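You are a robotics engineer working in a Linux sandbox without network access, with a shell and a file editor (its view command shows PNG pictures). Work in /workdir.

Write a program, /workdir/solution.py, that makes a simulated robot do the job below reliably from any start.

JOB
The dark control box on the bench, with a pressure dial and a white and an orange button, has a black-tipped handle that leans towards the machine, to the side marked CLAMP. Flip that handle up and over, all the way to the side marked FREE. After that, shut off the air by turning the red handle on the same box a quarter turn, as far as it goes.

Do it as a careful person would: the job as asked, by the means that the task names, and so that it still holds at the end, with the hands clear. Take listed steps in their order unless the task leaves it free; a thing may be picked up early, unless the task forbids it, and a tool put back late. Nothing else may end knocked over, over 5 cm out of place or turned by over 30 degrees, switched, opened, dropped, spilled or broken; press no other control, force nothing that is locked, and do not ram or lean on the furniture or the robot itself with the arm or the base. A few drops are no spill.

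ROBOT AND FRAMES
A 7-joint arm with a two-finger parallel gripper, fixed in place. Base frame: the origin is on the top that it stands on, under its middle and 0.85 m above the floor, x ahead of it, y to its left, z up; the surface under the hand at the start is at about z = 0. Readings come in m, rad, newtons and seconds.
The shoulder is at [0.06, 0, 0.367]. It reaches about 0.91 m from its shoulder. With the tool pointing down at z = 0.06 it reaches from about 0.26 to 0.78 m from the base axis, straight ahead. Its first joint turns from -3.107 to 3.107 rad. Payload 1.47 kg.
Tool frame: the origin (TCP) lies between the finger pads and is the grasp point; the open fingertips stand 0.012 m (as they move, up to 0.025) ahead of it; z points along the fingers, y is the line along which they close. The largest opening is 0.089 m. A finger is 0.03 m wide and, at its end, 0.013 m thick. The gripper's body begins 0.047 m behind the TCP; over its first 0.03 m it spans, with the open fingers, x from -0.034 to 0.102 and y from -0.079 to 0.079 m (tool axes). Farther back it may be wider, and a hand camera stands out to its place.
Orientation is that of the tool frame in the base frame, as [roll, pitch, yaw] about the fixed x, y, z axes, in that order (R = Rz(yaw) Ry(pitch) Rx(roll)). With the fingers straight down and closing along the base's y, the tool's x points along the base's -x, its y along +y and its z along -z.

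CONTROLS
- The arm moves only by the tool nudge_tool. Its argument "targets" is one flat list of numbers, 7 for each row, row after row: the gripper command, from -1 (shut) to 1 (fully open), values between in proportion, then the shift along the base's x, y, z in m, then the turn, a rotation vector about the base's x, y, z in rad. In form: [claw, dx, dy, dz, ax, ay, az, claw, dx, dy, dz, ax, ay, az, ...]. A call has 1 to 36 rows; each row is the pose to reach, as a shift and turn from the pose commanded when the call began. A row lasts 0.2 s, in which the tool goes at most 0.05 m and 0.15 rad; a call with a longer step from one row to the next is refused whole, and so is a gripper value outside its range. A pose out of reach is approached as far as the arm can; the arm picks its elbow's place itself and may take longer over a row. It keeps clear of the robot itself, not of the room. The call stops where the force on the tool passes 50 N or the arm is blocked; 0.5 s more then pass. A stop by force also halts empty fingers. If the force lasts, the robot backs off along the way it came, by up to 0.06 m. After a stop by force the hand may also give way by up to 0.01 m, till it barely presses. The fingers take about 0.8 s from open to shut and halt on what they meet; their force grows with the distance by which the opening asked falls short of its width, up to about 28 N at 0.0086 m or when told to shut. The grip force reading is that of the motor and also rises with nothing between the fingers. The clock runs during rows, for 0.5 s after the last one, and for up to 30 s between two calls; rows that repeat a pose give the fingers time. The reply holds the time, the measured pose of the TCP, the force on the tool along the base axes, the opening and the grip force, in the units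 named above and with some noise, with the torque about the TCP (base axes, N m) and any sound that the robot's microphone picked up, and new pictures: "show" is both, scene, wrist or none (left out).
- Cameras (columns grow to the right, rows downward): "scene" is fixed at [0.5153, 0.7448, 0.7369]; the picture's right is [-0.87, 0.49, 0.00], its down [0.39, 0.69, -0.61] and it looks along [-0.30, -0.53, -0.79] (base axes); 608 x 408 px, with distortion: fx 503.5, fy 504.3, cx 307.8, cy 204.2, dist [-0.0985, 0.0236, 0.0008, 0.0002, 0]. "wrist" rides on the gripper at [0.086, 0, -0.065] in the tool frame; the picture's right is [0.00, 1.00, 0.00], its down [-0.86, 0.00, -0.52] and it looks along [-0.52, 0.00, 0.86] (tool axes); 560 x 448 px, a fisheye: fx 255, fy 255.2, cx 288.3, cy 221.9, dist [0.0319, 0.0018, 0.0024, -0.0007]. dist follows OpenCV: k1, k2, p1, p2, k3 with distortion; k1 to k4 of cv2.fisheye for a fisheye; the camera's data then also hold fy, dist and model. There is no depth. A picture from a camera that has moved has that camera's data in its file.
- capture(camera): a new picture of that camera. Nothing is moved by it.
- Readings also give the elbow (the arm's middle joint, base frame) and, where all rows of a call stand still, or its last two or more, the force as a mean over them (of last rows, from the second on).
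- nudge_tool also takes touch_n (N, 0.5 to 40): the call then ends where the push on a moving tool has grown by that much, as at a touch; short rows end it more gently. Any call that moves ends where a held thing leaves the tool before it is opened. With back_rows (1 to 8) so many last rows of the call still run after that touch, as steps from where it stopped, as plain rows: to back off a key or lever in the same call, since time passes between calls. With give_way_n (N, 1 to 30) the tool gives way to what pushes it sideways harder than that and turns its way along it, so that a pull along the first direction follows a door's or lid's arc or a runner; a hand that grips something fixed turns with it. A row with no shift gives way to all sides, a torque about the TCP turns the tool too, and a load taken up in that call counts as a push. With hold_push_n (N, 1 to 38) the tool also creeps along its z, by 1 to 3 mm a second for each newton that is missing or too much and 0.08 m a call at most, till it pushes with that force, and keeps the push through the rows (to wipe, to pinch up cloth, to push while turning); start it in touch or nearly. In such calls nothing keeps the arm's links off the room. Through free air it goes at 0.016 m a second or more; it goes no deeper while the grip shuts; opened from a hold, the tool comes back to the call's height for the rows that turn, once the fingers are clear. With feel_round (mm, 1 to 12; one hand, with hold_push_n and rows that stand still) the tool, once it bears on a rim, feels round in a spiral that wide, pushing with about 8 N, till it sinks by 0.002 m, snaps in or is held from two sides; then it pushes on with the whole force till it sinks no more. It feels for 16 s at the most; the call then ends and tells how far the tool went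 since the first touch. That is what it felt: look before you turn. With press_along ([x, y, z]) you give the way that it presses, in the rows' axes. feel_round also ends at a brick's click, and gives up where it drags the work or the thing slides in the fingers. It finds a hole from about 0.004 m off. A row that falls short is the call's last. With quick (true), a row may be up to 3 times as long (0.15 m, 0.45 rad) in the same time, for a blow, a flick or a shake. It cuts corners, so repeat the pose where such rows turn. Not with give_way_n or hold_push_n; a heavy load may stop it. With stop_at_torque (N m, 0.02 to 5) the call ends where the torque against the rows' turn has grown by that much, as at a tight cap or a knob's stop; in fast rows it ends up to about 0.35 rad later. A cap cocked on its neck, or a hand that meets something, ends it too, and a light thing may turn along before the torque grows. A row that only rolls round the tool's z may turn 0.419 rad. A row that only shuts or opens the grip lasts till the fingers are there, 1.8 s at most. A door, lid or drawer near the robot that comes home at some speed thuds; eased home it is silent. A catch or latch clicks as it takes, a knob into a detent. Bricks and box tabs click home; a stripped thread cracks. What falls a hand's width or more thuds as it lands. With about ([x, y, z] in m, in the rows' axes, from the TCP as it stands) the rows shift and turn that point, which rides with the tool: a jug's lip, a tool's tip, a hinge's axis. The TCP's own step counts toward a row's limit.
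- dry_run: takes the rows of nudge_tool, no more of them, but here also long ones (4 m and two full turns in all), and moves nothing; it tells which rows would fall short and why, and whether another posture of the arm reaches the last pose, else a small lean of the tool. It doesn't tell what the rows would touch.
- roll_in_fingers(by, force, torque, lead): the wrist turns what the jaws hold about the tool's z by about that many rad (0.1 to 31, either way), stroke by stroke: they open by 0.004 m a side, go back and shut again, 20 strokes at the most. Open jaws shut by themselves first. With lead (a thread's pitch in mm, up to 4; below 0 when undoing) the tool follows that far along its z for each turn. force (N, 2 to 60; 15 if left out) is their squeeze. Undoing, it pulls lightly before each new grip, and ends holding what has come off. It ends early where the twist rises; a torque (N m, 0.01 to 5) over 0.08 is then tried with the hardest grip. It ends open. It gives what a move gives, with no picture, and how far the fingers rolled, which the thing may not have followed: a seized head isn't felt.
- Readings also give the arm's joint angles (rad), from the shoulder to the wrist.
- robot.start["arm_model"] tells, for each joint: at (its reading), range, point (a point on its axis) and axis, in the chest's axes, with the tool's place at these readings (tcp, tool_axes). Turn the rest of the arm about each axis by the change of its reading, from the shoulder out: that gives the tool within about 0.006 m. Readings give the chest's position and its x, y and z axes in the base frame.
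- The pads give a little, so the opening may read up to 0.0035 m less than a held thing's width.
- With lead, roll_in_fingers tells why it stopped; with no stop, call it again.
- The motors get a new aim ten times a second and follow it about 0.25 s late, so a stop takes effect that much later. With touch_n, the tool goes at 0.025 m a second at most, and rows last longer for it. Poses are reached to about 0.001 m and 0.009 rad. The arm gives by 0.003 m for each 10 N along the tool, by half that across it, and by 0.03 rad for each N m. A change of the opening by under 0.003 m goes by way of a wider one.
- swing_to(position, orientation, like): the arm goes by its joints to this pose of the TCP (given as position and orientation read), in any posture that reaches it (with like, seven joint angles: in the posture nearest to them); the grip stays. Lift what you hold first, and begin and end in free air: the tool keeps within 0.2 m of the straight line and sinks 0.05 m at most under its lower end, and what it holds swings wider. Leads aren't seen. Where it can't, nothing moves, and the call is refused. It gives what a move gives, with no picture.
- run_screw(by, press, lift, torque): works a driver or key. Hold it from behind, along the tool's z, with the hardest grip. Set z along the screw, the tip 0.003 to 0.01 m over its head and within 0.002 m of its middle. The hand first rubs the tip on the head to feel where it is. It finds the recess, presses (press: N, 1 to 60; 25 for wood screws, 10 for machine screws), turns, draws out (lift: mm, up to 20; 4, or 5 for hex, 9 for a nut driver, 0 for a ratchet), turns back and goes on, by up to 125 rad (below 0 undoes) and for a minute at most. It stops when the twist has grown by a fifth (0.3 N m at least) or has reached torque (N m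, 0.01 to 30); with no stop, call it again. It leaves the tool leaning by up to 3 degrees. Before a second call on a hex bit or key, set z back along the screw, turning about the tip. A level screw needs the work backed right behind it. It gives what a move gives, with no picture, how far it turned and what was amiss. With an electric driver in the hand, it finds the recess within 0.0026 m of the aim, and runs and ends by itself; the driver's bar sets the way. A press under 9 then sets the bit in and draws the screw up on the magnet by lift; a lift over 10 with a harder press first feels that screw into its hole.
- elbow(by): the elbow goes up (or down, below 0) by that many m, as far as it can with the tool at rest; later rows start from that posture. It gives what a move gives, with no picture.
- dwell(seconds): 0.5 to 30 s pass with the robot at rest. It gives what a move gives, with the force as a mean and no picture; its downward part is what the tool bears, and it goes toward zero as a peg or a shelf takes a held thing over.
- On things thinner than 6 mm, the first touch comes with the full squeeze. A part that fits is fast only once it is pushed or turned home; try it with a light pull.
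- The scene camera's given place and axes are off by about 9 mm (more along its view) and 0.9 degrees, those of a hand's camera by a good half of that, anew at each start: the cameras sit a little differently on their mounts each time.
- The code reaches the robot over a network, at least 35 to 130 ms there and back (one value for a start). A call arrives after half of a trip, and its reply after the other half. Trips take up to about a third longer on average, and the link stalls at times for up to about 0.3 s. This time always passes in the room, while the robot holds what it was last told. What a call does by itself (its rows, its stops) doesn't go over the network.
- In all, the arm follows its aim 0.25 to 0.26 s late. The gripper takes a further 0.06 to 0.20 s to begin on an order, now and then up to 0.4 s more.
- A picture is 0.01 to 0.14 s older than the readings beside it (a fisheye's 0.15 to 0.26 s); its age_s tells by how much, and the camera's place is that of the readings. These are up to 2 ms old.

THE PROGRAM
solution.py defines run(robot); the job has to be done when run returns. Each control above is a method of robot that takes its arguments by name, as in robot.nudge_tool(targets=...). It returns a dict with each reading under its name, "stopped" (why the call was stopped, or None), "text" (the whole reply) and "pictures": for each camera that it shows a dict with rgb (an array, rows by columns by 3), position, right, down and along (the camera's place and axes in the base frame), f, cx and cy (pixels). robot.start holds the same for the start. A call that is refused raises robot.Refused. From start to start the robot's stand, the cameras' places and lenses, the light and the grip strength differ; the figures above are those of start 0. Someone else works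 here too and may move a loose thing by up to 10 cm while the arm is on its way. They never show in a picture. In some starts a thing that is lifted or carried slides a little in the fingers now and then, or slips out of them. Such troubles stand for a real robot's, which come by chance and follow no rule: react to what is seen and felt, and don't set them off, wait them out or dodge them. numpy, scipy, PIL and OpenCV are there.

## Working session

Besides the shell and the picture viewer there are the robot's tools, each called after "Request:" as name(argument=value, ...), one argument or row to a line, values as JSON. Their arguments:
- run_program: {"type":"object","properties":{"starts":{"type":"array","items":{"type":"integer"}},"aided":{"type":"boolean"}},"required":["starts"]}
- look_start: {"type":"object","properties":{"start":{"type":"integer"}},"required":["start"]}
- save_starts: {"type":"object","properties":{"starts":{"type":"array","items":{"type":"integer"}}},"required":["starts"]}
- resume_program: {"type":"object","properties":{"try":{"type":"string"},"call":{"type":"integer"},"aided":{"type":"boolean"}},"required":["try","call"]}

Start 0 reads:
time: 0.0
position: [0.2254, 0.4166, 0.3119]
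orientation: [3.141, 0.0, -3.142]
ft_force: [0.4, -0.4, -0.2]
torque: [0.01, 0.0, 0.01]
width: 0.0884
finger_force: 0.0
joint angles: [1.061, -0.054, 0.131, 2.147, 0.009, 1.049, -1.955]
elbow: [0.0718, 0.0337, 0.6638]
chest position: [-0.0001, 0.0003, 0.367]
chest axes: [[1.0, -0.0002, 0.0], [0.0002, 1.0, 0.0], [0.0, 0.0, 1.0]]
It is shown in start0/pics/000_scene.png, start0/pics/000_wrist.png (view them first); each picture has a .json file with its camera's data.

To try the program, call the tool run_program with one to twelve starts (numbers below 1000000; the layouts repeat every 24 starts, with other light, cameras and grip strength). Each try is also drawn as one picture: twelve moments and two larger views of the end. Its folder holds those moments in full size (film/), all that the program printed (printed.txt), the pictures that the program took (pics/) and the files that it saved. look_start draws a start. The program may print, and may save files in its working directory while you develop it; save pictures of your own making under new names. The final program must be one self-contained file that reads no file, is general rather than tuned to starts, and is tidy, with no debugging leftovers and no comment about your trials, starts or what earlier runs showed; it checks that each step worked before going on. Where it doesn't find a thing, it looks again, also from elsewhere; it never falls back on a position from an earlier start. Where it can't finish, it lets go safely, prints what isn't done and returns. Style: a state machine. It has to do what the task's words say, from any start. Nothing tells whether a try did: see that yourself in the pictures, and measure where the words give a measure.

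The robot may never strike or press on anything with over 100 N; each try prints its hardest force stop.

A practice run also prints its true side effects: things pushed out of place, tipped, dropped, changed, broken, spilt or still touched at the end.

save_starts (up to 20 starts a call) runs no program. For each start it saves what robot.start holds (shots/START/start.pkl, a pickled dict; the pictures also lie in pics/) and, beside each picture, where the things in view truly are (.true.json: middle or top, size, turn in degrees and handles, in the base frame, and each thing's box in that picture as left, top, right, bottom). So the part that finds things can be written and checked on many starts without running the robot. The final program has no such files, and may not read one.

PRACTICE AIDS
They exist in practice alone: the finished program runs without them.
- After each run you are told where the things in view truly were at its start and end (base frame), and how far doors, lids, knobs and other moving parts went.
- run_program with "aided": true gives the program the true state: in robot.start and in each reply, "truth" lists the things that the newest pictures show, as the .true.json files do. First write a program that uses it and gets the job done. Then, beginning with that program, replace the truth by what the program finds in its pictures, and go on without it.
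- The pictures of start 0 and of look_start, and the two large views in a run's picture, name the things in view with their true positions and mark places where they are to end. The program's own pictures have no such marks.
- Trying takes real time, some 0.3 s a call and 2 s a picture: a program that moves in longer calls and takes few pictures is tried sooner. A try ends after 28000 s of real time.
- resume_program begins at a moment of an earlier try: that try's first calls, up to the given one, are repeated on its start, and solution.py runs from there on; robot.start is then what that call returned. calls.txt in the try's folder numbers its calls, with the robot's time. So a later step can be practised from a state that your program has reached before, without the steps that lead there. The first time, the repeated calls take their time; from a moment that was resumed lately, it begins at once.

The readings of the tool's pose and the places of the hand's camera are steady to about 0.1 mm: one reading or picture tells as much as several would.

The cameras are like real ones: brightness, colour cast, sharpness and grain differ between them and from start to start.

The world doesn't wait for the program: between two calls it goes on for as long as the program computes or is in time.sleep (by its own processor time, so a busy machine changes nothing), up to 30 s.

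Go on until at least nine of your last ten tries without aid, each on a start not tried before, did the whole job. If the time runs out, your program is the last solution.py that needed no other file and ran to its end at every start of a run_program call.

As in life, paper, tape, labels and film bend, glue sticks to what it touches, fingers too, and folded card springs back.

```bash
cd /workdir; ls -laR . | head -50; cat start0/pics/*.json
```

```text
.:
total 16
drwxr-xr-x  4 agent agent 4096 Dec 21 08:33 .
drwxr-xr-x 22 root  root  4096 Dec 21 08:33 ..
drwxr-xr-x  2 agent agent 4096 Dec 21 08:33 pics
drwxr-xr-x  3 agent agent 4096 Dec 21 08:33 start0

./pics:
total 8
drwxr-xr-x 2 agent agent 4096 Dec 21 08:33 .
drwxr-xr-x 4 agent agent 4096 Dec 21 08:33 ..

./start0:
total 12
drwxr-xr-x 3 agent agent 4096 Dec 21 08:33 .
drwxr-xr-x 4 agent agent 4096 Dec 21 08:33 ..
drwxr-xr-x 2 agent agent 4096 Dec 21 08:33 pics

./start0/pics:
total 736
drwxr-xr-x 2 agent agent   4096 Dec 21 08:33 .
drwxr-xr-x 3 agent agent   4096 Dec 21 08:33 ..
-rw-r--r-- 1 agent agent    274 Jan  1  1970 000_scene.json
-rw-r--r-- 1 agent agent 383231 Jan  1  1970 000_scene.png
-rw-r--r-- 1 agent agent    272 Jan  1  1970 000_wrist.json
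-rw-r--r-- 1 agent agent 351843 Jan  1  1970 000_wrist.png
{"position": [0.5153, 0.7448, 0.7369], "right": [-0.87, 0.4931, 0.0], "down": [0.3907, 0.6892, -0.6102], "along": [-0.3009, -0.5309, -0.7922], "f": 503.5, "cx": 307.8, "cy": 204.2, "fy": 504.3, "dist": [-0.0985, 0.0236, 0.0008, 0.0002, 0], "model": "radial", "age_s": 0.043}{"position": [0.1388, 0.4166, 0.376], "right": [0.0009, 1.0, -0.0001], "down": [0.8556, -0.0007, 0.5177], "along": [0.5177, -0.0006, -0.8556], "f": 255.0, "cx": 288.3, "cy": 221.9, "fy": 255.2, "dist": [0.0319, 0.0018, 0.0024, -0.0007], "model": "fisheye", "age_s": 0.198}
```

View /workdir/start0/pics/000_scene.png

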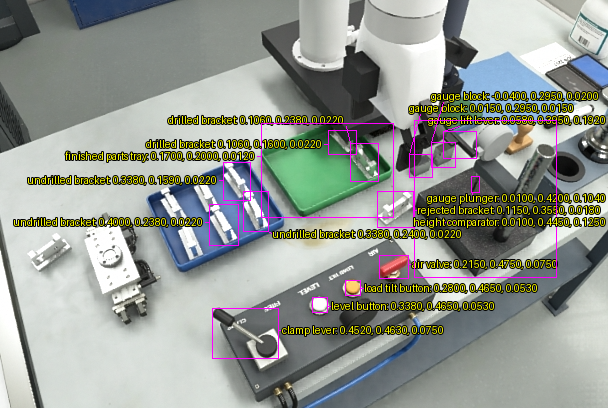

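View /workdir/start0/pics/000_wrist.png

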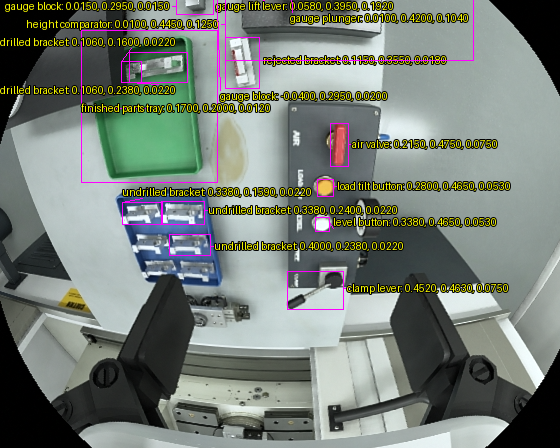

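Request:
save_starts(
  starts=[0,1,2,3,4,5,6,7,8,9,10,11,12,13,14,15,16,17,18,19],
)

```text
shots/0: start.pkl, pics/000_scene.true.json, pics/000_wrist.true.json
shots/1: start.pkl, pics/000_scene.true.json, pics/000_wrist.true.json
shots/2: start.pkl, pics/000_scene.true.json, pics/000_wrist.true.json
shots/3: start.pkl, pics/000_scene.true.json, pics/000_wrist.true.json
shots/4: start.pkl, pics/000_scene.true.json, pics/000_wrist.true.json
shots/5: start.pkl, pics/000_scene.true.json, pics/000_wrist.true.json
shots/6: start.pkl, pics/000_scene.true.json, pics/000_wrist.true.json
shots/7: start.pkl, pics/000_scene.true.json, pics/000_wrist.true.json
shots/8: start.pkl, pics/000_scene.true.json, pics/000_wrist.true.json
shots/9: start.pkl, pics/000_scene.true.json, pics/000_wrist.true.json
shots/10: start.pkl, pics/000_scene.true.json, pics/000_wrist.true.json
shots/11: start.pkl, pics/000_scene.true.json, pics/000_wrist.true.json
shots/12: start.pkl, pics/000_scene.true.json, pics/000_wrist.true.json
shots/13: start.pkl, pics/000_scene.true.json, pics/000_wrist.true.json
shots/14: start.pkl, pics/000_scene.true.json, pics/000_wrist.true.json
shots/15: start.pkl, pics/000_scene.true.json, pics/000_wrist.true.json
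shots/16: start.pkl, pics/000_scene.true.json, pics/000_wrist.true.json
shots/17: start.pkl, pics/000_scene.true.json, pics/000_wrist.true.json
shots/18: start.pkl, pics/000_scene.true.json, pics/000_wrist.true.json
shots/19: start.pkl, pics/000_scene.true.json, pics/000_wrist.true.json
```

```bash
cd /workdir; ls -R shots | head -30; cat shots/0/pics/*scene*.true.json; nproc; python3 -V; pip list 2>/dev/null
```

```text
shots:
0
1
10
11
12
13
14
15
16
17
18
19
2
3
4
5
6
7
8
9

shots/0:
pics
start.pkl

shots/0/pics:
000_scene.json
000_scene.png
000_scene.true.json
{"time_s": 0.0, "things": [{"name": "clamp lever", "centre": [0.452, 0.463, 0.075], "handles": [[0.472, 0.429, 0.083]], "moves": "turns", "axis": [0.0, 0.0, 1.0], "pivot": [0.437, 0.49, 0.066], "now": 60.0, "shut_open": [0.0, 60.0], "box": [212, 308, 278, 358]}, {"name": "air valve", "centre": [0.215, 0.475, 0.075], "handles": [[0.215, 0.475, 0.078]], "moves": "turns", "axis": [0.0, 0.0, 1.0], "pivot": [0.215, 0.475, 0.066], "now": 90.0, "shut_open": [0.0, 90.0], "box": [379, 255, 408, 278]}, {"name": "gauge lift lever", "centre": [0.058, 0.395, 0.192], "handles": [[0.062, 0.385, 0.192]], "moves": "turns", "axis": [-1.0, 0.0, 0.0], "pivot": [0.055, 0.426, 0.192], "now": -0.0, "shut_open": [0.0, 55.0], "box": [443, 131, 476, 158]}, {"name": "load tilt button", "centre": [0.28, 0.465, 0.053], "handles": [[0.28, 0.465, 0.058]], "moves": "slides", "axis": [0.0, 0.0, -1.0], "now": -0.0, "shut_open": [0.0, 0.004], "box": [345, 280, 360, 295]}, {"name": "level button", "centre": [0.338, 0.465, 0.053], "handles": [[0.338, 0.465, 0.058]], "moves": "slides", "axis": [0.0, 0.0, -1.0], "now": -0.0, "shut_open": [0.0, 0.004], "box": [312, 297, 327, 312]}, {"name": "gauge plunger", "centre": [0.01, 0.42, 0.104], "moves": "slides",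 "axis": [0.0, 0.0, 1.0], "now": -0.0, "shut_open": [0.0, 0.025], "box": [471, 176, 479, 192]}, {"name": "rejected bracket", "centre": [0.115, 0.355, 0.018], "size": [0.024, 0.066, 0.036], "yaw": -82.0, "tilt": 0, "foot_top_z": [0.0, 0.036], "box": [377, 191, 413, 227]}, {"name": "height comparator", "centre": [0.01, 0.445, 0.125], "size": [0.17, 0.13, 0.25], "yaw": -90.0, "tilt": 0, "foot_top_z": [0.0, 0.25], "box": [414, 120, 556, 277]}, {"name": "undrilled bracket", "centre": [0.338, 0.24, 0.022], "size": [0.024, 0.066, 0.036], "yaw": -4.0, "tilt": 0, "foot_top_z": [0.004, 0.04], "box": [243, 191, 268, 231]}, {"name": "drilled bracket", "centre": [0.106, 0.238, 0.022], "size": [0.024, 0.066, 0.036], "yaw": -2.0, "tilt": 0, "foot_top_z": [0.004, 0.04], "box": [350, 143, 378, 181]}, {"name": "finished parts tray", "centre": [0.17, 0.2, 0.012], "size": [0.17, 0.2, 0.024], "yaw": -90.0, "tilt": 0, "foot_top_z": [0.0, 0.024], "box": [261, 123, 393, 217]}, {"name": "gauge block", "centre": [0.015, 0.295, 0.015], "size": [0.035, 0.018, 0.03], "yaw": 0.0, "tilt": 0, "foot_top_z": [0.0, 0.03], "box": [409, 154, 432, 177]}, {"name": "undrilled bracket", "centre": [0.4, 0.238, 0.022], "size": [0.024, 0.066, 0.036], "yaw": 1.0, "tilt": 0, "foot_top_z": [0.004, 0.04], "box": [209, 204, 238, 245]}, {"name": "undrilled bracket", "centre": [0.338, 0.159, 0.022], "size": [0.024, 0.066, 0.036], "yaw": 3.0, "tilt": 0, "foot_top_z": [0.004, 0.04], "box": [223, 162, 250, 200]}, {"name": "drilled bracket", "centre": [0.106, 0.16, 0.022], "size": [0.024, 0.066, 0.036], "yaw": 3.0, "tilt": 0, "foot_top_z": [0.004, 0.04], "box": [328, 130, 356, 154]}, {"name": "gauge block", "centre": [-0.04, 0.295, 0.02], "size": [0.035, 0.018, 0.04], "yaw": 0.0, "tilt": 0, "foot_top_z": [0.0, 0.04], "box":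 [431, 142, 455, 167]}]}2
Python 3.13.15
```

Request:
save_starts(
  starts=[20,21,22,23,24,25,26,27,28,29,30,31,32,33,34,35,36,37,38,39],
)

```text
shots/20: start.pkl, pics/000_scene.true.json, pics/000_wrist.true.json
shots/21: start.pkl, pics/000_scene.true.json, pics/000_wrist.true.json
shots/22: start.pkl, pics/000_scene.true.json, pics/000_wrist.true.json
shots/23: start.pkl, pics/000_scene.true.json, pics/000_wrist.true.json
shots/24: start.pkl, pics/000_scene.true.json, pics/000_wrist.true.json
shots/25: start.pkl, pics/000_scene.true.json, pics/000_wrist.true.json
shots/26: start.pkl, pics/000_scene.true.json, pics/000_wrist.true.json
shots/27: start.pkl, pics/000_scene.true.json, pics/000_wrist.true.json
shots/28: start.pkl, pics/000_scene.true.json, pics/000_wrist.true.json
shots/29: start.pkl, pics/000_scene.true.json, pics/000_wrist.true.json
shots/30: start.pkl, pics/000_scene.true.json, pics/000_wrist.true.json
shots/31: start.pkl, pics/000_scene.true.json, pics/000_wrist.true.json
shots/32: start.pkl, pics/000_scene.true.json, pics/000_wrist.true.json
shots/33: start.pkl, pics/000_scene.true.json, pics/000_wrist.true.json
shots/34: start.pkl, pics/000_scene.true.json, pics/000_wrist.true.json
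shots/35: start.pkl, pics/000_scene.true.json, pics/000_wrist.true.json
shots/36: start.pkl, pics/000_scene.true.json, pics/000_wrist.true.json
shots/37: start.pkl, pics/000_scene.true.json, pics/000_wrist.true.json
shots/38: start.pkl, pics/000_scene.true.json, pics/000_wrist.true.json
shots/39: start.pkl, pics/000_scene.true.json, pics/000_wrist.true.json
```

```bash
cd /workdir; cat > info.py <<'E'
import pickle, json, numpy as np, sys
s=pickle.load(open('shots/0/start.pkl','rb'))
for k,v in s.items():
    if k!='pictures': print(k, v)
for c,p in s['pictures'].items(): print(c,{k:(v if k!='rgb' else v.shape) for k,v in p.items()})
for i in range(40):
    try: s=pickle.load(open(f'shots/{i}/start.pkl','rb'))
    except: continue
    T={}
    for c in ('scene','wrist'):
        for t in json.load(open(f'shots/{i}/pics/000_{c}.true.json'))['things']:
            T.setdefault(t['name'],t)
    print(i,s['position'],s['orientation'],s['pictures']['scene']['position'])
    for n in ('clamp lever','air valve','load tilt button','level button'):
        t=T.get(n)
        print('   ',n, t and {k:t[k] for k in t if k in('handles','pivot','now','axis','shut_open')})
E
python3 info.py
```

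```text
stopped None
text time: 0.0
position: [0.2254, 0.4166, 0.3119]
orientation: [3.141, 0.0, -3.142]
ft_force: [0.4, -0.4, -0.2]
torque: [0.01, 0.0, 0.01]
width: 0.0884
finger_force: 0.0
joint angles: [1.061, -0.054, 0.131, 2.147, 0.009, 1.049, -1.955]
elbow: [0.0718, 0.0337, 0.6638]
chest position: [-0.0001, 0.0003, 0.367]
chest axes: [[1.0, -0.0002, 0.0], [0.0002, 1.0, 0.0], [0.0, 0.0, 1.0]]
time 0.0
position [0.2254, 0.4166, 0.3119]
orientation [3.141, 0.0, -3.142]
ft_force [0.4, -0.4, -0.2]
torque [0.01, 0.0, 0.01]
width 0.0884
finger_force 0.0
joint angles [1.061, -0.054, 0.131, 2.147, 0.009, 1.049, -1.955]
elbow [0.0718, 0.0337, 0.6638]
chest position [-0.0001, 0.0003, 0.367]
chest axes [[1.0, -0.0002, 0.0], [0.0002, 1.0, 0.0], [0.0, 0.0, 1.0]]
arm_model {'at': [1.06064, -0.05393, 0.13038, 2.14623, 0.00803, 1.04894, -1.95459], 'range': [[-3.05433, 3.05433], [-2.02458, 2.05949], [-3.05433, 3.05433], [-0.05236, 3.15905], [-3.05433, 3.05433], [-1.65806, 3.10669], [-3.05433, 3.05433]], 'point': [[0.06, 0.0, 0.0], [0.06, 0.0, 0.0], [0.0523, -0.0138, 0.2926], [0.0717, 0.0349, 0.2954], [0.1968, 0.3462, 0.1918], [0.1968, 0.3462, 0.1918], [0.2253, 0.4167, 0.0948]], 'axis': [[0.0, 0.0, 1.0], [-0.8727, 0.4883, 0.0], [-0.0263, -0.0471, 0.9985], [-0.9287, 0.3708, -0.007], [0.3247, 0.8037, -0.4986], [-0.9272, 0.3746, 0.0], [0.0, 0.0, -1.0]], 'slides': [False, False, False, False, False, False, False], 'tcp': [0.2253, 0.4167, -0.055], 'tool_axes': [[-1.0, 0.0002, 0.0], [0.0002, 1.0, 0.0], [0.0, 0.0, -1.0]]}
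scene {'position': array([0.5153, 0.7448, 0.7369]), 'right': array([-0.87  ,  0.4931,  0.    ]), 'down': array([ 0.3907,  0.6892, -0.6102]), 'along': array([-0.3009, -0.5309, -0.7922]), 'f': 503.5, 'cx': 307.8, 'cy': 204.2, 'fy': 504.3, 'dist': array([-0.0985,  0.0236,  0.0008,  0.0002,  0.    ]), 'model': 'radial', 'age_s': 0.043, 'rgb': (408, 608, 3)}
wrist {'position': array([0.1388, 0.4166, 0.376 ]), 'right': array([ 9.e-04,  1.e+00, -1.e-04]), 'down': array([ 8.556e-01, -7.000e-04,  5.177e-01]), 'along': array([ 5.177e-01, -6.000e-04, -8.556e-01]), 'f': 255.0, 'cx': 288.3, 'cy': 221.9, 'fy': 255.2, 'dist': array([ 0.0319,  0.0018,  0.0024, -0.0007]), 'model': 'fisheye', 'age_s': 0.198, 'rgb': (448, 560, 3)}
0 [0.2254, 0.4166, 0.3119] [3.141, 0.0, -3.142] [0.5153 0.7448 0.7369]
    clamp lever {'handles': [[0.472, 0.429, 0.083]], 'axis': [0.0, 0.0, 1.0], 'pivot': [0.437, 0.49, 0.066], 'now': 60.0, 'shut_open': [0.0, 60.0]}
    air valve {'handles': [[0.215, 0.475, 0.078]], 'axis': [0.0, 0.0, 1.0], 'pivot': [0.215, 0.475, 0.066], 'now': 90.0, 'shut_open': [0.0, 90.0]}
    load tilt button {'handles': [[0.28, 0.465, 0.058]], 'axis': [0.0, 0.0, -1.0], 'now': -0.0, 'shut_open': [0.0, 0.004]}
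    level button {'handles': [[0.338, 0.465, 0.058]], 'axis': [0.0, 0.0, -1.0], 'now': -0.0, 'shut_open': [0.0, 0.004]}
1 [0.1473, 0.5118, 0.3199] [-3.142, 0.0, -3.141] [0.595  0.4211 0.8762]
    clamp lever {'handles': [[0.572, 0.429, 0.083]], 'axis': [0.0, 0.0, 1.0], 'pivot': [0.537, 0.49, 0.066], 'now': 60.0, 'shut_open': [0.0, 60.0]}
    air valve {'handles': [[0.315, 0.475, 0.078]], 'axis': [0.0, 0.0, 1.0], 'pivot': [0.315, 0.475, 0.066], 'now': 90.0, 'shut_open': [0.0, 90.0]}
    load tilt button {'handles': [[0.38, 0.465, 0.058]], 'axis': [0.0, 0.0, -1.0], 'now': -0.0, 'shut_open': [0.0, 0.004]}
    level button {'handles': [[0.438, 0.465, 0.058]], 'axis': [0.0, 0.0, -1.0], 'now': -0.0, 'shut_open': [0.0, 0.004]}
2 [0.1469, 0.3755, 0.2784] [3.141, 0.0, -3.142] [0.2542 0.3119 0.9147]
    clamp lever {'handles': [[0.522, 0.429, 0.083]], 'axis': [0.0, 0.0, 1.0], 'pivot': [0.487, 0.49, 0.066], 'now': 60.0, 'shut_open': [0.0, 60.0]}
    air valve {'handles': [[0.265, 0.475, 0.078]], 'axis': [0.0, 0.0, 1.0], 'pivot': [0.265, 0.475, 0.066], 'now': 90.0, 'shut_open': [0.0, 90.0]}
    load tilt button {'handles': [[0.33, 0.465, 0.058]], 'axis': [0.0, 0.0, -1.0], 'now': -0.0, 'shut_open': [0.0, 0.004]}
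    level button {'handles': [[0.388, 0.465, 0.058]], 'axis': [0.0, 0.0, -1.0], 'now': -0.0, 'shut_open': [0.0, 0.004]}
3 [-0.0113, 0.4252, 0.2701] [-3.141, 0.0, -3.141] [0.4007 0.1383 0.8886]
    clamp lever {'handles': [[0.472, 0.429, 0.083]], 'axis': [0.0, 0.0, 1.0], 'pivot': [0.437, 0.49, 0.066], 'now': 60.0, 'shut_open': [0.0, 60.0]}
    air valve {'handles': [[0.215, 0.475, 0.078]], 'axis': [0.0, 0.0, 1.0], 'pivot': [0.215, 0.475, 0.066], 'now': 90.0, 'shut_open': [0.0, 90.0]}
    load tilt button {'handles': [[0.28, 0.465, 0.058]], 'axis': [0.0, 0.0, -1.0], 'now': -0.0, 'shut_open': [0.0, 0.004]}
    level button None
4 [0.1559, 0.3826, 0.3321] [-3.142, 0.0, 3.141] [0.5849 0.5282 0.8593]
    clamp lever {'handles': [[0.572, 0.429, 0.083]], 'axis': [0.0, 0.0, 1.0], 'pivot': [0.537, 0.49, 0.066], 'now': 60.0, 'shut_open': [0.0, 60.0]}
    air valve {'handles': [[0.315, 0.475, 0.078]], 'axis': [0.0, 0.0, 1.0], 'pivot': [0.315, 0.475, 0.066], 'now': 90.0, 'shut_open': [0.0, 90.0]}
    load tilt button {'handles': [[0.38, 0.465, 0.058]], 'axis': [0.0, 0.0, -1.0], 'now': -0.0, 'shut_open': [0.0, 0.004]}
    level button {'handles': [[0.438, 0.465, 0.058]], 'axis': [0.0, 0.0, -1.0], 'now': -0.0, 'shut_open': [0.0, 0.004]}
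5 [0.4287, 0.0952, 0.3012] [-3.141, 0.0, 3.141] [0.4492 0.2902 0.9406]
    clamp lever {'handles': [[0.522, 0.429, 0.083]], 'axis': [0.0, 0.0, 1.0], 'pivot': [0.487, 0.49, 0.066], 'now': 60.0, 'shut_open': [0.0, 60.0]}
    air valve {'handles': [[0.265, 0.475, 0.078]], 'axis': [0.0, 0.0, 1.0], 'pivot': [0.265, 0.475, 0.066], 'now': 90.0, 'shut_open': [0.0, 90.0]}
    load tilt button None
    level button None
6 [-0.0254, 0.3713, 0.245] [3.142, 0.0, 3.142] [0.3159 0.3661 0.9411]
    clamp lever {'handles': [[0.472, 0.429, 0.083]], 'axis': [0.0, 0.0, 1.0], 'pivot': [0.437, 0.49, 0.066], 'now': 60.0, 'shut_open': [0.0, 60.0]}
    air valve {'handles': [[0.215, 0.475, 0.078]], 'axis': [0.0, 0.0, 1.0], 'pivot': [0.215, 0.475, 0.066], 'now': 90.0, 'shut_open': [0.0, 90.0]}
    load tilt button {'handles': [[0.28, 0.465, 0.058]], 'axis': [0.0, 0.0, -1.0], 'now': -0.0, 'shut_open': [0.0, 0.004]}
    level button None
7 [0.0247, 0.3698, 0.3108] [3.142, 0.0, 3.142] [0.382  0.1822 0.9383]
    clamp lever {'handles': [[0.572, 0.429, 0.083]], 'axis': [0.0, 0.0, 1.0], 'pivot': [0.537, 0.49, 0.066], 'now': 60.0, 'shut_open': [0.0, 60.0]}
    air valve {'handles': [[0.315, 0.475, 0.078]], 'axis': [0.0, 0.0, 1.0], 'pivot': [0.315, 0.475, 0.066], 'now': 90.0, 'shut_open': [0.0, 90.0]}
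    load tilt button None
    level button None
8 [0.459, 0.0594, 0.2865] [3.141, 0.0, 3.142] [0.0763 0.2839 0.9279]
    clamp lever {'handles': [[0.522, 0.429, 0.083]], 'axis': [0.0, 0.0, 1.0], 'pivot': [0.487, 0.49, 0.066], 'now': 60.0, 'shut_open': [0.0, 60.0]}
    air valve {'handles': [[0.265, 0.475, 0.078]], 'axis': [0.0, 0.0, 1.0], 'pivot': [0.265, 0.475, 0.066], 'now': 90.0, 'shut_open': [0.0, 90.0]}
    load tilt button None
    level button None
9 [-0.0185, 0.4448, 0.3151] [-3.141, 0.0, 3.141] [0.3569 0.2727 0.9285]
    clamp lever {'handles': [[0.472, 0.429, 0.083]], 'axis': [0.0, 0.0, 1.0], 'pivot': [0.437, 0.49, 0.066], 'now': 60.0, 'shut_open': [0.0, 60.0]}
    air valve {'handles': [[0.215, 0.475, 0.078]], 'axis': [0.0, 0.0, 1.0], 'pivot': [0.215, 0.475, 0.066], 'now': 90.0, 'shut_open': [0.0, 90.0]}
    load tilt button {'handles': [[0.28, 0.465, 0.058]], 'axis': [0.0, 0.0, -1.0], 'now': -0.0, 'shut_open': [0.0, 0.004]}
    level button {'handles': [[0.338, 0.465, 0.058]], 'axis': [0.0, 0.0, -1.0], 'now': -0.0, 'shut_open': [0.0, 0.004]}
10 [0.275, 0.2425, 0.2801] [3.141, 0.0, -3.142] [0.3252 0.5123 0.9032]
    clamp lever {'handles': [[0.572, 0.429, 0.083]], 'axis': [0.0, 0.0, 1.0], 'pivot': [0.537, 0.49, 0.066], 'now': 60.0, 'shut_open': [0.0, 60.0]}
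    air valve {'handles': [[0.315, 0.475, 0.078]], 'axis': [0.0, 0.0, 1.0], 'pivot': [0.315, 0.475, 0.066], 'now': 90.0, 'shut_open': [0.0, 90.0]}
    load tilt button {'handles': [[0.38, 0.465, 0.058]], 'axis': [0.0, 0.0, -1.0], 'now': -0.0, 'shut_open': [0.0, 0.004]}
    level button None
11 [-0.001, 0.377, 0.2586] [3.141, 0.0, -3.142] [0.5444 0.4051 0.8967]
    clamp lever {'handles': [[0.522, 0.429, 0.083]], 'axis': [0.0, 0.0, 1.0], 'pivot': [0.487, 0.49, 0.066], 'now': 60.0, 'shut_open': [0.0, 60.0]}
    air valve {'handles': [[0.265, 0.475, 0.078]], 'axis': [0.0, 0.0, 1.0], 'pivot': [0.265, 0.475, 0.066], 'now': 90.0, 'shut_open': [0.0, 90.0]}
    load tilt button None
    level button None
12 [0.2542, 0.3946, 0.3048] [-3.141, 0.0, -3.142] [0.4898 0.6295 1.2029]
    clamp lever {'handles': [[0.472, 0.429, 0.083]], 'axis': [0.0, 0.0, 1.0], 'pivot': [0.437, 0.49, 0.066], 'now': 60.0, 'shut_open': [0.0, 60.0]}
    air valve {'handles': [[0.215, 0.475, 0.078]], 'axis': [0.0, 0.0, 1.0], 'pivot': [0.215, 0.475, 0.066], 'now': 90.0, 'shut_open': [0.0, 90.0]}
    load tilt button {'handles': [[0.28, 0.465, 0.058]], 'axis': [0.0, 0.0, -1.0], 'now': -0.0, 'shut_open': [0.0, 0.004]}
    level button {'handles': [[0.338, 0.465, 0.058]], 'axis': [0.0, 0.0, -1.0], 'now': -0.0, 'shut_open': [0.0, 0.004]}
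13 [0.373, 0.1204, 0.3493] [3.142, 0.0, -3.141] [0.2686 0.4575 0.9275]
    clamp lever {'handles': [[0.572, 0.429, 0.083]], 'axis': [0.0, 0.0, 1.0], 'pivot': [0.537, 0.49, 0.066], 'now': 60.0, 'shut_open': [0.0, 60.0]}
    air valve {'handles': [[0.315, 0.475, 0.078]], 'axis': [0.0, 0.0, 1.0], 'pivot': [0.315, 0.475, 0.066], 'now': 90.0, 'shut_open': [0.0, 90.0]}
    load tilt button None
    level button None
14 [0.4431, 0.2586, 0.3151] [-3.142, 0.0, -3.141] [0.1109 0.1558 0.8594]
    clamp lever {'handles': [[0.522, 0.429, 0.083]], 'axis': [0.0, 0.0, 1.0], 'pivot': [0.487, 0.49, 0.066], 'now': 60.0, 'shut_open': [0.0, 60.0]}
    air valve {'handles': [[0.265, 0.475, 0.078]], 'axis': [0.0, 0.0, 1.0], 'pivot': [0.265, 0.475, 0.066], 'now': 90.0, 'shut_open': [0.0, 90.0]}
    load tilt button {'handles': [[0.33, 0.465, 0.058]], 'axis': [0.0, 0.0, -1.0], 'now': -0.0, 'shut_open': [0.0, 0.004]}
    level button {'handles': [[0.388, 0.465, 0.058]], 'axis': [0.0, 0.0, -1.0], 'now': -0.0, 'shut_open': [0.0, 0.004]}
15 [0.0255, 0.4892, 0.3483] [-3.141, 0.0, 3.141] [0.404  0.3357 0.9279]
    clamp lever {'handles': [[0.472, 0.429, 0.083]], 'axis': [0.0, 0.0, 1.0], 'pivot': [0.437, 0.49, 0.066], 'now': 60.0, 'shut_open': [0.0, 60.0]}
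    air valve {'handles': [[0.215, 0.475, 0.078]], 'axis': [0.0, 0.0, 1.0], 'pivot': [0.215, 0.475, 0.066], 'now': 90.0, 'shut_open': [0.0, 90.0]}
    load tilt button {'handles': [[0.28, 0.465, 0.058]], 'axis': [0.0, 0.0, -1.0], 'now': -0.0, 'shut_open': [0.0, 0.004]}
    level button {'handles': [[0.338, 0.465, 0.058]], 'axis': [0.0, 0.0, -1.0], 'now': -0.0, 'shut_open': [0.0, 0.004]}
16 [0.2429, 0.3245, 0.3228] [3.142, 0.0, 3.142] [0.2946 0.1602 0.8883]
    clamp lever {'handles': [[0.572, 0.429, 0.083]], 'axis': [0.0, 0.0, 1.0], 'pivot': [0.537, 0.49, 0.066], 'now': 60.0, 'shut_open': [0.0, 60.0]}
    air valve {'handles': [[0.315, 0.475, 0.078]], 'axis': [0.0, 0.0, 1.0], 'pivot': [0.315, 0.475, 0.066], 'now': 90.0, 'shut_open': [0.0, 90.0]}
    load tilt button {'handles': [[0.38, 0.465, 0.058]], 'axis': [0.0, 0.0, -1.0], 'now': -0.0, 'shut_open': [0.0, 0.004]}
    level button {'handles': [[0.438, 0.465, 0.058]], 'axis': [0.0, 0.0, -1.0], 'now': -0.0, 'shut_open': [0.0, 0.004]}
17 [0.462, 0.0282, 0.2793] [-3.141, 0.0, 3.141] [0.0581 0.3591 0.9245]
    clamp lever {'handles': [[0.522, 0.429, 0.083]], 'axis': [0.0, 0.0, 1.0], 'pivot': [0.487, 0.49, 0.066], 'now': 60.0, 'shut_open': [0.0, 60.0]}
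    air valve {'handles': [[0.265, 0.475, 0.078]], 'axis': [0.0, 0.0, 1.0], 'pivot': [0.265, 0.475, 0.066], 'now': 90.0, 'shut_open': [0.0, 90.0]}
    load tilt button None
    level button None
18 [0.462, -0.0276, 0.2669] [3.142, 0.0, -3.141] [-0.0857  0.1342  1.2544]
    clamp lever {'handles': [[0.572, 0.429, 0.083]], 'axis': [0.0, 0.0, 1.0], 'pivot': [0.537, 0.49, 0.066], 'now': 60.0, 'shut_open': [0.0, 60.0]}
    air valve {'handles': [[0.315, 0.475, 0.078]], 'axis': [0.0, 0.0, 1.0], 'pivot': [0.315, 0.475, 0.066], 'now': 90.0, 'shut_open': [0.0, 90.0]}
    load tilt button None
    level button None
19 [0.3046, 0.3584, 0.2605] [-3.141, 0.002, 3.14] [0.4163 0.4577 0.8994]
    clamp lever {'handles': [[0.522, 0.429, 0.083]], 'axis': [0.0, 0.0, 1.0], 'pivot': [0.487, 0.49, 0.066], 'now': 60.0, 'shut_open': [0.0, 60.0]}
    air valve {'handles': [[0.265, 0.475, 0.078]], 'axis': [0.0, 0.0, 1.0], 'pivot': [0.265, 0.475, 0.066], 'now': 90.0, 'shut_open': [0.0, 90.0]}
    load tilt button {'handles': [[0.33, 0.465, 0.058]], 'axis': [0.0, 0.0, -1.0], 'now': -0.0, 'shut_open': [0.0, 0.004]}
    level button {'handles': [[0.388, 0.465, 0.058]], 'axis': [0.0, 0.0, -1.0], 'now': -0.0, 'shut_open': [0.0, 0.004]}
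20 [0.2331, 0.4742, 0.3063] [-3.142, 0.0, -3.141] [0.3344 0.2274 0.907 ]
    clamp lever {'handles': [[0.572, 0.429, 0.083]], 'axis': [0.0, 0.0, 1.0], 'pivot': [0.537, 0.49, 0.066], 'now': 60.0, 'shut_open': [0.0, 60.0]}
    air valve {'handles': [[0.315, 0.475, 0.078]], 'axis': [0.0, 0.0, 1.0], 'pivot': [0.315, 0.475, 0.066], 'now': 90.0, 'shut_open': [0.0, 90.0]}
    load tilt button {'handles': [[0.38, 0.465, 0.058]], 'axis': [0.0, 0.0, -1.0], 'now': -0.0, 'shut_open': [0.0, 0.004]}
    level button {'handles': [[0.438, 0.465, 0.058]], 'axis': [0.0, 0.0, -1.0], 'now': -0.0, 'shut_open': [0.0, 0.004]}
21 [0.2494, 0.3489, 0.3484] [3.142, 0.0, -3.141] [0.4691 0.4725 0.8896]
    clamp lever {'handles': [[0.522, 0.429, 0.083]], 'axis': [0.0, 0.0, 1.0], 'pivot': [0.487, 0.49, 0.066], 'now': 60.0, 'shut_open': [0.0, 60.0]}
    air valve {'handles': [[0.265, 0.475, 0.078]], 'axis': [0.0, 0.0, 1.0], 'pivot': [0.265, 0.475, 0.066], 'now': 90.0, 'shut_open': [0.0, 90.0]}
    load tilt button {'handles': [[0.33, 0.465, 0.058]], 'axis': [0.0, 0.0, -1.0], 'now': -0.0, 'shut_open': [0.0, 0.004]}
    level button {'handles': [[0.388, 0.465, 0.058]], 'axis': [0.0, 0.0, -1.0], 'now': -0.0, 'shut_open': [0.0, 0.004]}
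22 [0.347, 0.3549, 0.2992] [-3.141, 0.002, 3.14] [0.4673 0.3886 0.8993]
    clamp lever {'handles': [[0.522, 0.429, 0.083]], 'axis': [0.0, 0.0, 1.0], 'pivot': [0.487, 0.49, 0.066], 'now': 60.0, 'shut_open': [0.0, 60.0]}
    air valve {'handles': [[0.265, 0.475, 0.078]], 'axis': [0.0, 0.0, 1.0], 'pivot': [0.265, 0.475, 0.066], 'now': 90.0, 'shut_open': [0.0, 90.0]}
    load tilt button {'handles': [[0.33, 0.465, 0.058]], 'axis': [0.0, 0.0, -1.0], 'now': -0.0, 'shut_open': [0.0, 0.004]}
    level button {'handles': [[0.388, 0.465, 0.058]], 'axis': [0.0, 0.0, -1.0], 'now': -0.0, 'shut_open': [0.0, 0.004]}
23 [0.4617, 0.0336, 0.2875] [-3.141, 0.0, 3.142] [0.3371 0.0904 0.9552]
    clamp lever {'handles': [[0.522, 0.429, 0.083]], 'axis': [0.0, 0.0, 1.0], 'pivot': [0.487, 0.49, 0.066], 'now': 60.0, 'shut_open': [0.0, 60.0]}
    air valve {'handles': [[0.265, 0.475, 0.078]], 'axis': [0.0, 0.0, 1.0], 'pivot': [0.265, 0.475, 0.066], 'now': 90.0, 'shut_open': [0.0, 90.0]}
    load tilt button None
    level button None
24 [0.5292, 0.072, 0.2474] [3.141, 0.002, -3.142] [0.034  0.2756 0.9201]
    clamp lever {'handles': [[0.472, 0.429, 0.083]], 'axis': [0.0, 0.0, 1.0], 'pivot': [0.437, 0.49, 0.066], 'now': 60.0, 'shut_open': [0.0, 60.0]}
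    air valve {'handles': [[0.215, 0.475, 0.078]], 'axis': [0.0, 0.0, 1.0], 'pivot': [0.215, 0.475, 0.066], 'now': 90.0, 'shut_open': [0.0, 90.0]}
    load tilt button None
    level button None
25 [0.4151, 0.0891, 0.3498] [-3.142, 0.0, -3.142] [-0.0409  0.422   1.2258]
    clamp lever {'handles': [[0.572, 0.429, 0.083]], 'axis': [0.0, 0.0, 1.0], 'pivot': [0.537, 0.49, 0.066], 'now': 60.0, 'shut_open': [0.0, 60.0]}
    air valve {'handles': [[0.315, 0.475, 0.078]], 'axis': [0.0, 0.0, 1.0], 'pivot': [0.315, 0.475, 0.066], 'now': 90.0, 'shut_open': [0.0, 90.0]}
    load tilt button None
    level button None
26 [0.089, 0.5006, 0.2454] [3.141, 0.0, 3.141] [0.4711 0.299  0.8921]
    clamp lever {'handles': [[0.522, 0.429, 0.083]], 'axis': [0.0, 0.0, 1.0], 'pivot': [0.487, 0.49, 0.066], 'now': 60.0, 'shut_open': [0.0, 60.0]}
    air valve {'handles': [[0.265, 0.475, 0.078]], 'axis': [0.0, 0.0, 1.0], 'pivot': [0.265, 0.475, 0.066], 'now': 90.0, 'shut_open': [0.0, 90.0]}
    load tilt button {'handles': [[0.33, 0.465, 0.058]], 'axis': [0.0, 0.0, -1.0], 'now': -0.0, 'shut_open': [0.0, 0.004]}
    level button {'handles': [[0.388, 0.465, 0.058]], 'axis': [0.0, 0.0, -1.0], 'now': -0.0, 'shut_open': [0.0, 0.004]}
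27 [0.0564, 0.3896, 0.2887] [3.141, 0.0, 3.141] [0.476  0.3347 0.8832]
    clamp lever {'handles': [[0.472, 0.429, 0.083]], 'axis': [0.0, 0.0, 1.0], 'pivot': [0.437, 0.49, 0.066], 'now': 60.0, 'shut_open': [0.0, 60.0]}
    air valve {'handles': [[0.215, 0.475, 0.078]], 'axis': [0.0, 0.0, 1.0], 'pivot': [0.215, 0.475, 0.066], 'now': 90.0, 'shut_open': [0.0, 90.0]}
    load tilt button {'handles': [[0.28, 0.465, 0.058]], 'axis': [0.0, 0.0, -1.0], 'now': -0.0, 'shut_open': [0.0, 0.004]}
    level button {'handles': [[0.338, 0.465, 0.058]], 'axis': [0.0, 0.0, -1.0], 'now': -0.0, 'shut_open': [0.0, 0.004]}
28 [0.0695, 0.3658, 0.263] [3.141, 0.0, 3.142] [0.4406 0.5526 0.9094]
    clamp lever {'handles': [[0.572, 0.429, 0.083]], 'axis': [0.0, 0.0, 1.0], 'pivot': [0.537, 0.49, 0.066], 'now': 60.0, 'shut_open': [0.0, 60.0]}
    air valve {'handles': [[0.315, 0.475, 0.078]], 'axis': [0.0, 0.0, 1.0], 'pivot': [0.315, 0.475, 0.066], 'now': 90.0, 'shut_open': [0.0, 90.0]}
    load tilt button None
    level button None
29 [0.4402, 0.3023, 0.3252] [3.141, 0.0, 3.14] [0.1464 0.1857 0.8777]
    clamp lever {'handles': [[0.522, 0.429, 0.083]], 'axis': [0.0, 0.0, 1.0], 'pivot': [0.487, 0.49, 0.066], 'now': 60.0, 'shut_open': [0.0, 60.0]}
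    air valve {'handles': [[0.265, 0.475, 0.078]], 'axis': [0.0, 0.0, 1.0], 'pivot': [0.265, 0.475, 0.066], 'now': 90.0, 'shut_open': [0.0, 90.0]}
    load tilt button {'handles': [[0.33, 0.465, 0.058]], 'axis': [0.0, 0.0, -1.0], 'now': -0.0, 'shut_open': [0.0, 0.004]}
    level button {'handles': [[0.388, 0.465, 0.058]], 'axis': [0.0, 0.0, -1.0], 'now': -0.0, 'shut_open': [0.0, 0.004]}
30 [0.4926, 0.2059, 0.2797] [3.141, 0.0, 3.141] [0.0205 0.3704 0.8695]
    clamp lever {'handles': [[0.472, 0.429, 0.083]], 'axis': [0.0, 0.0, 1.0], 'pivot': [0.437, 0.49, 0.066], 'now': 60.0, 'shut_open': [0.0, 60.0]}
    air valve {'handles': [[0.215, 0.475, 0.078]], 'axis': [0.0, 0.0, 1.0], 'pivot': [0.215, 0.475, 0.066], 'now': 90.0, 'shut_open': [0.0, 90.0]}
    load tilt button None
    level button {'handles': [[0.338, 0.465, 0.058]], 'axis': [0.0, 0.0, -1.0], 'now': -0.0, 'shut_open': [0.0, 0.004]}
31 [0.455, 0.085, 0.2821] [3.141, 0.0, -3.142] [0.1705 0.2913 0.9375]
    clamp lever {'handles': [[0.572, 0.429, 0.083]], 'axis': [0.0, 0.0, 1.0], 'pivot': [0.537, 0.49, 0.066], 'now': 60.0, 'shut_open': [0.0, 60.0]}
    air valve {'handles': [[0.315, 0.475, 0.078]], 'axis': [0.0, 0.0, 1.0], 'pivot': [0.315, 0.475, 0.066], 'now': 90.0, 'shut_open': [0.0, 90.0]}
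    load tilt button None
    level button None
32 [0.4608, 0.0435, 0.2918] [3.142, 0.0, 3.141] [0.0092 0.2679 0.9082]
    clamp lever {'handles': [[0.522, 0.429, 0.083]], 'axis': [0.0, 0.0, 1.0], 'pivot': [0.487, 0.49, 0.066], 'now': 60.0, 'shut_open': [0.0, 60.0]}
    air valve {'handles': [[0.265, 0.475, 0.078]], 'axis': [0.0, 0.0, 1.0], 'pivot': [0.265, 0.475, 0.066], 'now': 90.0, 'shut_open': [0.0, 90.0]}
    load tilt button None
    level button None
33 [0.3126, 0.3898, 0.2958] [3.141, 0.0, -3.141] [0.2829 0.4692 0.9057]
    clamp lever {'handles': [[0.472, 0.429, 0.083]], 'axis': [0.0, 0.0, 1.0], 'pivot': [0.437, 0.49, 0.066], 'now': 60.0, 'shut_open': [0.0, 60.0]}
    air valve {'handles': [[0.215, 0.475, 0.078]], 'axis': [0.0, 0.0, 1.0], 'pivot': [0.215, 0.475, 0.066], 'now': 90.0, 'shut_open': [0.0, 90.0]}
    load tilt button {'handles': [[0.28, 0.465, 0.058]], 'axis': [0.0, 0.0, -1.0], 'now': -0.0, 'shut_open': [0.0, 0.004]}
    level button {'handles': [[0.338, 0.465, 0.058]], 'axis': [0.0, 0.0, -1.0], 'now': -0.0, 'shut_open': [0.0, 0.004]}
34 [0.1212, 0.4281, 0.2584] [3.142, 0.0, 3.141] [0.5805 0.4079 0.8838]
    clamp lever {'handles': [[0.572, 0.429, 0.083]], 'axis': [0.0, 0.0, 1.0], 'pivot': [0.537, 0.49, 0.066], 'now': 60.0, 'shut_open': [0.0, 60.0]}
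    air valve {'handles': [[0.315, 0.475, 0.078]], 'axis': [0.0, 0.0, 1.0], 'pivot': [0.315, 0.475, 0.066], 'now': 90.0, 'shut_open': [0.0, 90.0]}
    load tilt button {'handles': [[0.38, 0.465, 0.058]], 'axis': [0.0, 0.0, -1.0], 'now': -0.0, 'shut_open': [0.0, 0.004]}
    level button None
35 [0.0623, 0.4728, 0.2627] [-3.14, 0.0, 3.142] [0.4263 0.2182 0.9042]
    clamp lever {'handles': [[0.522, 0.429, 0.083]], 'axis': [0.0, 0.0, 1.0], 'pivot': [0.487, 0.49, 0.066], 'now': 60.0, 'shut_open': [0.0, 60.0]}
    air valve {'handles': [[0.265, 0.475, 0.078]], 'axis': [0.0, 0.0, 1.0], 'pivot': [0.265, 0.475, 0.066], 'now': 90.0, 'shut_open': [0.0, 90.0]}
    load tilt button {'handles': [[0.33, 0.465, 0.058]], 'axis': [0.0, 0.0, -1.0], 'now': -0.0, 'shut_open': [0.0, 0.004]}
    level button {'handles': [[0.388, 0.465, 0.058]], 'axis': [0.0, 0.0, -1.0], 'now': -0.0, 'shut_open': [0.0, 0.004]}
36 [0.4615, 0.0331, 0.3221] [-3.141, 0.0, 3.14] [0.2509 0.3447 0.9645]
    clamp lever {'handles': [[0.472, 0.429, 0.083]], 'axis': [0.0, 0.0, 1.0], 'pivot': [0.437, 0.49, 0.066], 'now': 60.0, 'shut_open': [0.0, 60.0]}
    air valve {'handles': [[0.215, 0.475, 0.078]], 'axis': [0.0, 0.0, 1.0], 'pivot': [0.215, 0.475, 0.066], 'now': 90.0, 'shut_open': [0.0, 90.0]}
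    load tilt button None
    level button None
37 [0.0983, 0.4388, 0.3425] [-3.142, 0.0, 3.141] [0.442  0.3182 0.9248]
    clamp lever {'handles': [[0.572, 0.429, 0.083]], 'axis': [0.0, 0.0, 1.0], 'pivot': [0.537, 0.49, 0.066], 'now': 60.0, 'shut_open': [0.0, 60.0]}
    air valve {'handles': [[0.315, 0.475, 0.078]], 'axis': [0.0, 0.0, 1.0], 'pivot': [0.315, 0.475, 0.066], 'now': 90.0, 'shut_open': [0.0, 90.0]}
    load tilt button {'handles': [[0.38, 0.465, 0.058]], 'axis': [0.0, 0.0, -1.0], 'now': -0.0, 'shut_open': [0.0, 0.004]}
    level button None
38 [0.2012, 0.3015, 0.3397] [3.142, 0.0, -3.142] [0.2574 0.3062 0.9146]
    clamp lever {'handles': [[0.522, 0.429, 0.083]], 'axis': [0.0, 0.0, 1.0], 'pivot': [0.487, 0.49, 0.066], 'now': 60.0, 'shut_open': [0.0, 60.0]}
    air valve {'handles': [[0.265, 0.475, 0.078]], 'axis': [0.0, 0.0, 1.0], 'pivot': [0.265, 0.475, 0.066], 'now': 90.0, 'shut_open': [0.0, 90.0]}
    load tilt button {'handles': [[0.33, 0.465, 0.058]], 'axis': [0.0, 0.0, -1.0], 'now': -0.0, 'shut_open': [0.0, 0.004]}
    level button {'handles': [[0.388, 0.465, 0.058]], 'axis': [0.0, 0.0, -1.0], 'now': -0.0, 'shut_open': [0.0, 0.004]}
39 [0.3506, 0.1153, 0.3258] [3.141, 0.0, -3.141] [0.01   0.2675 0.8978]
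    clamp lever {'handles': [[0.472, 0.429, 0.083]], 'axis': [0.0, 0.0, 1.0], 'pivot': [0.437, 0.49, 0.066], 'now': 60.0, 'shut_open': [0.0, 60.0]}
    air valve {'handles': [[0.215, 0.475, 0.078]], 'axis': [0.0, 0.0, 1.0], 'pivot': [0.215, 0.475, 0.066], 'now': 90.0, 'shut_open': [0.0, 90.0]}
    load tilt button None
    level button None
```

```bash
cd /workdir; cat > sheet.py <<'E'
import pickle, numpy as np, cv2
for c in ('scene','wrist'):
  for k in range(2):
    ims=[]
    for i in range(12*k,12*k+12):
        s=pickle.load(open(f'shots/{i}/start.pkl','rb'))
        im=s['pictures'][c]['rgb'][:,:,::-1].copy()
        cv2.putText(im,str(i),(10,30),0,1,(0,255,255),2)
        ims.append(im)
    H=max(i.shape[0] for i in ims);W=max(i.shape[1] for i in ims)
    ims=[np.pad(i,((0,H-i.shape[0]),(0,W-i.shape[1]),(0,0))) for i in ims]
    cv2.imwrite(f'sheet_{c}{k}.png',np.vstack([np.hstack(ims[r*3:r*3+3]) for r in range(4)]))
s=pickle.load(open(f'shots/0/start.pkl','rb'))
a=s['pictures']['scene']['rgb'][230:408,190:450,::-1]
cv2.imwrite('z.png',cv2.resize(a,None,fx=5,fy=5,interpolation=cv2.INTER_CUBIC))
E
python3 sheet.py
```

```text
(no output)
```

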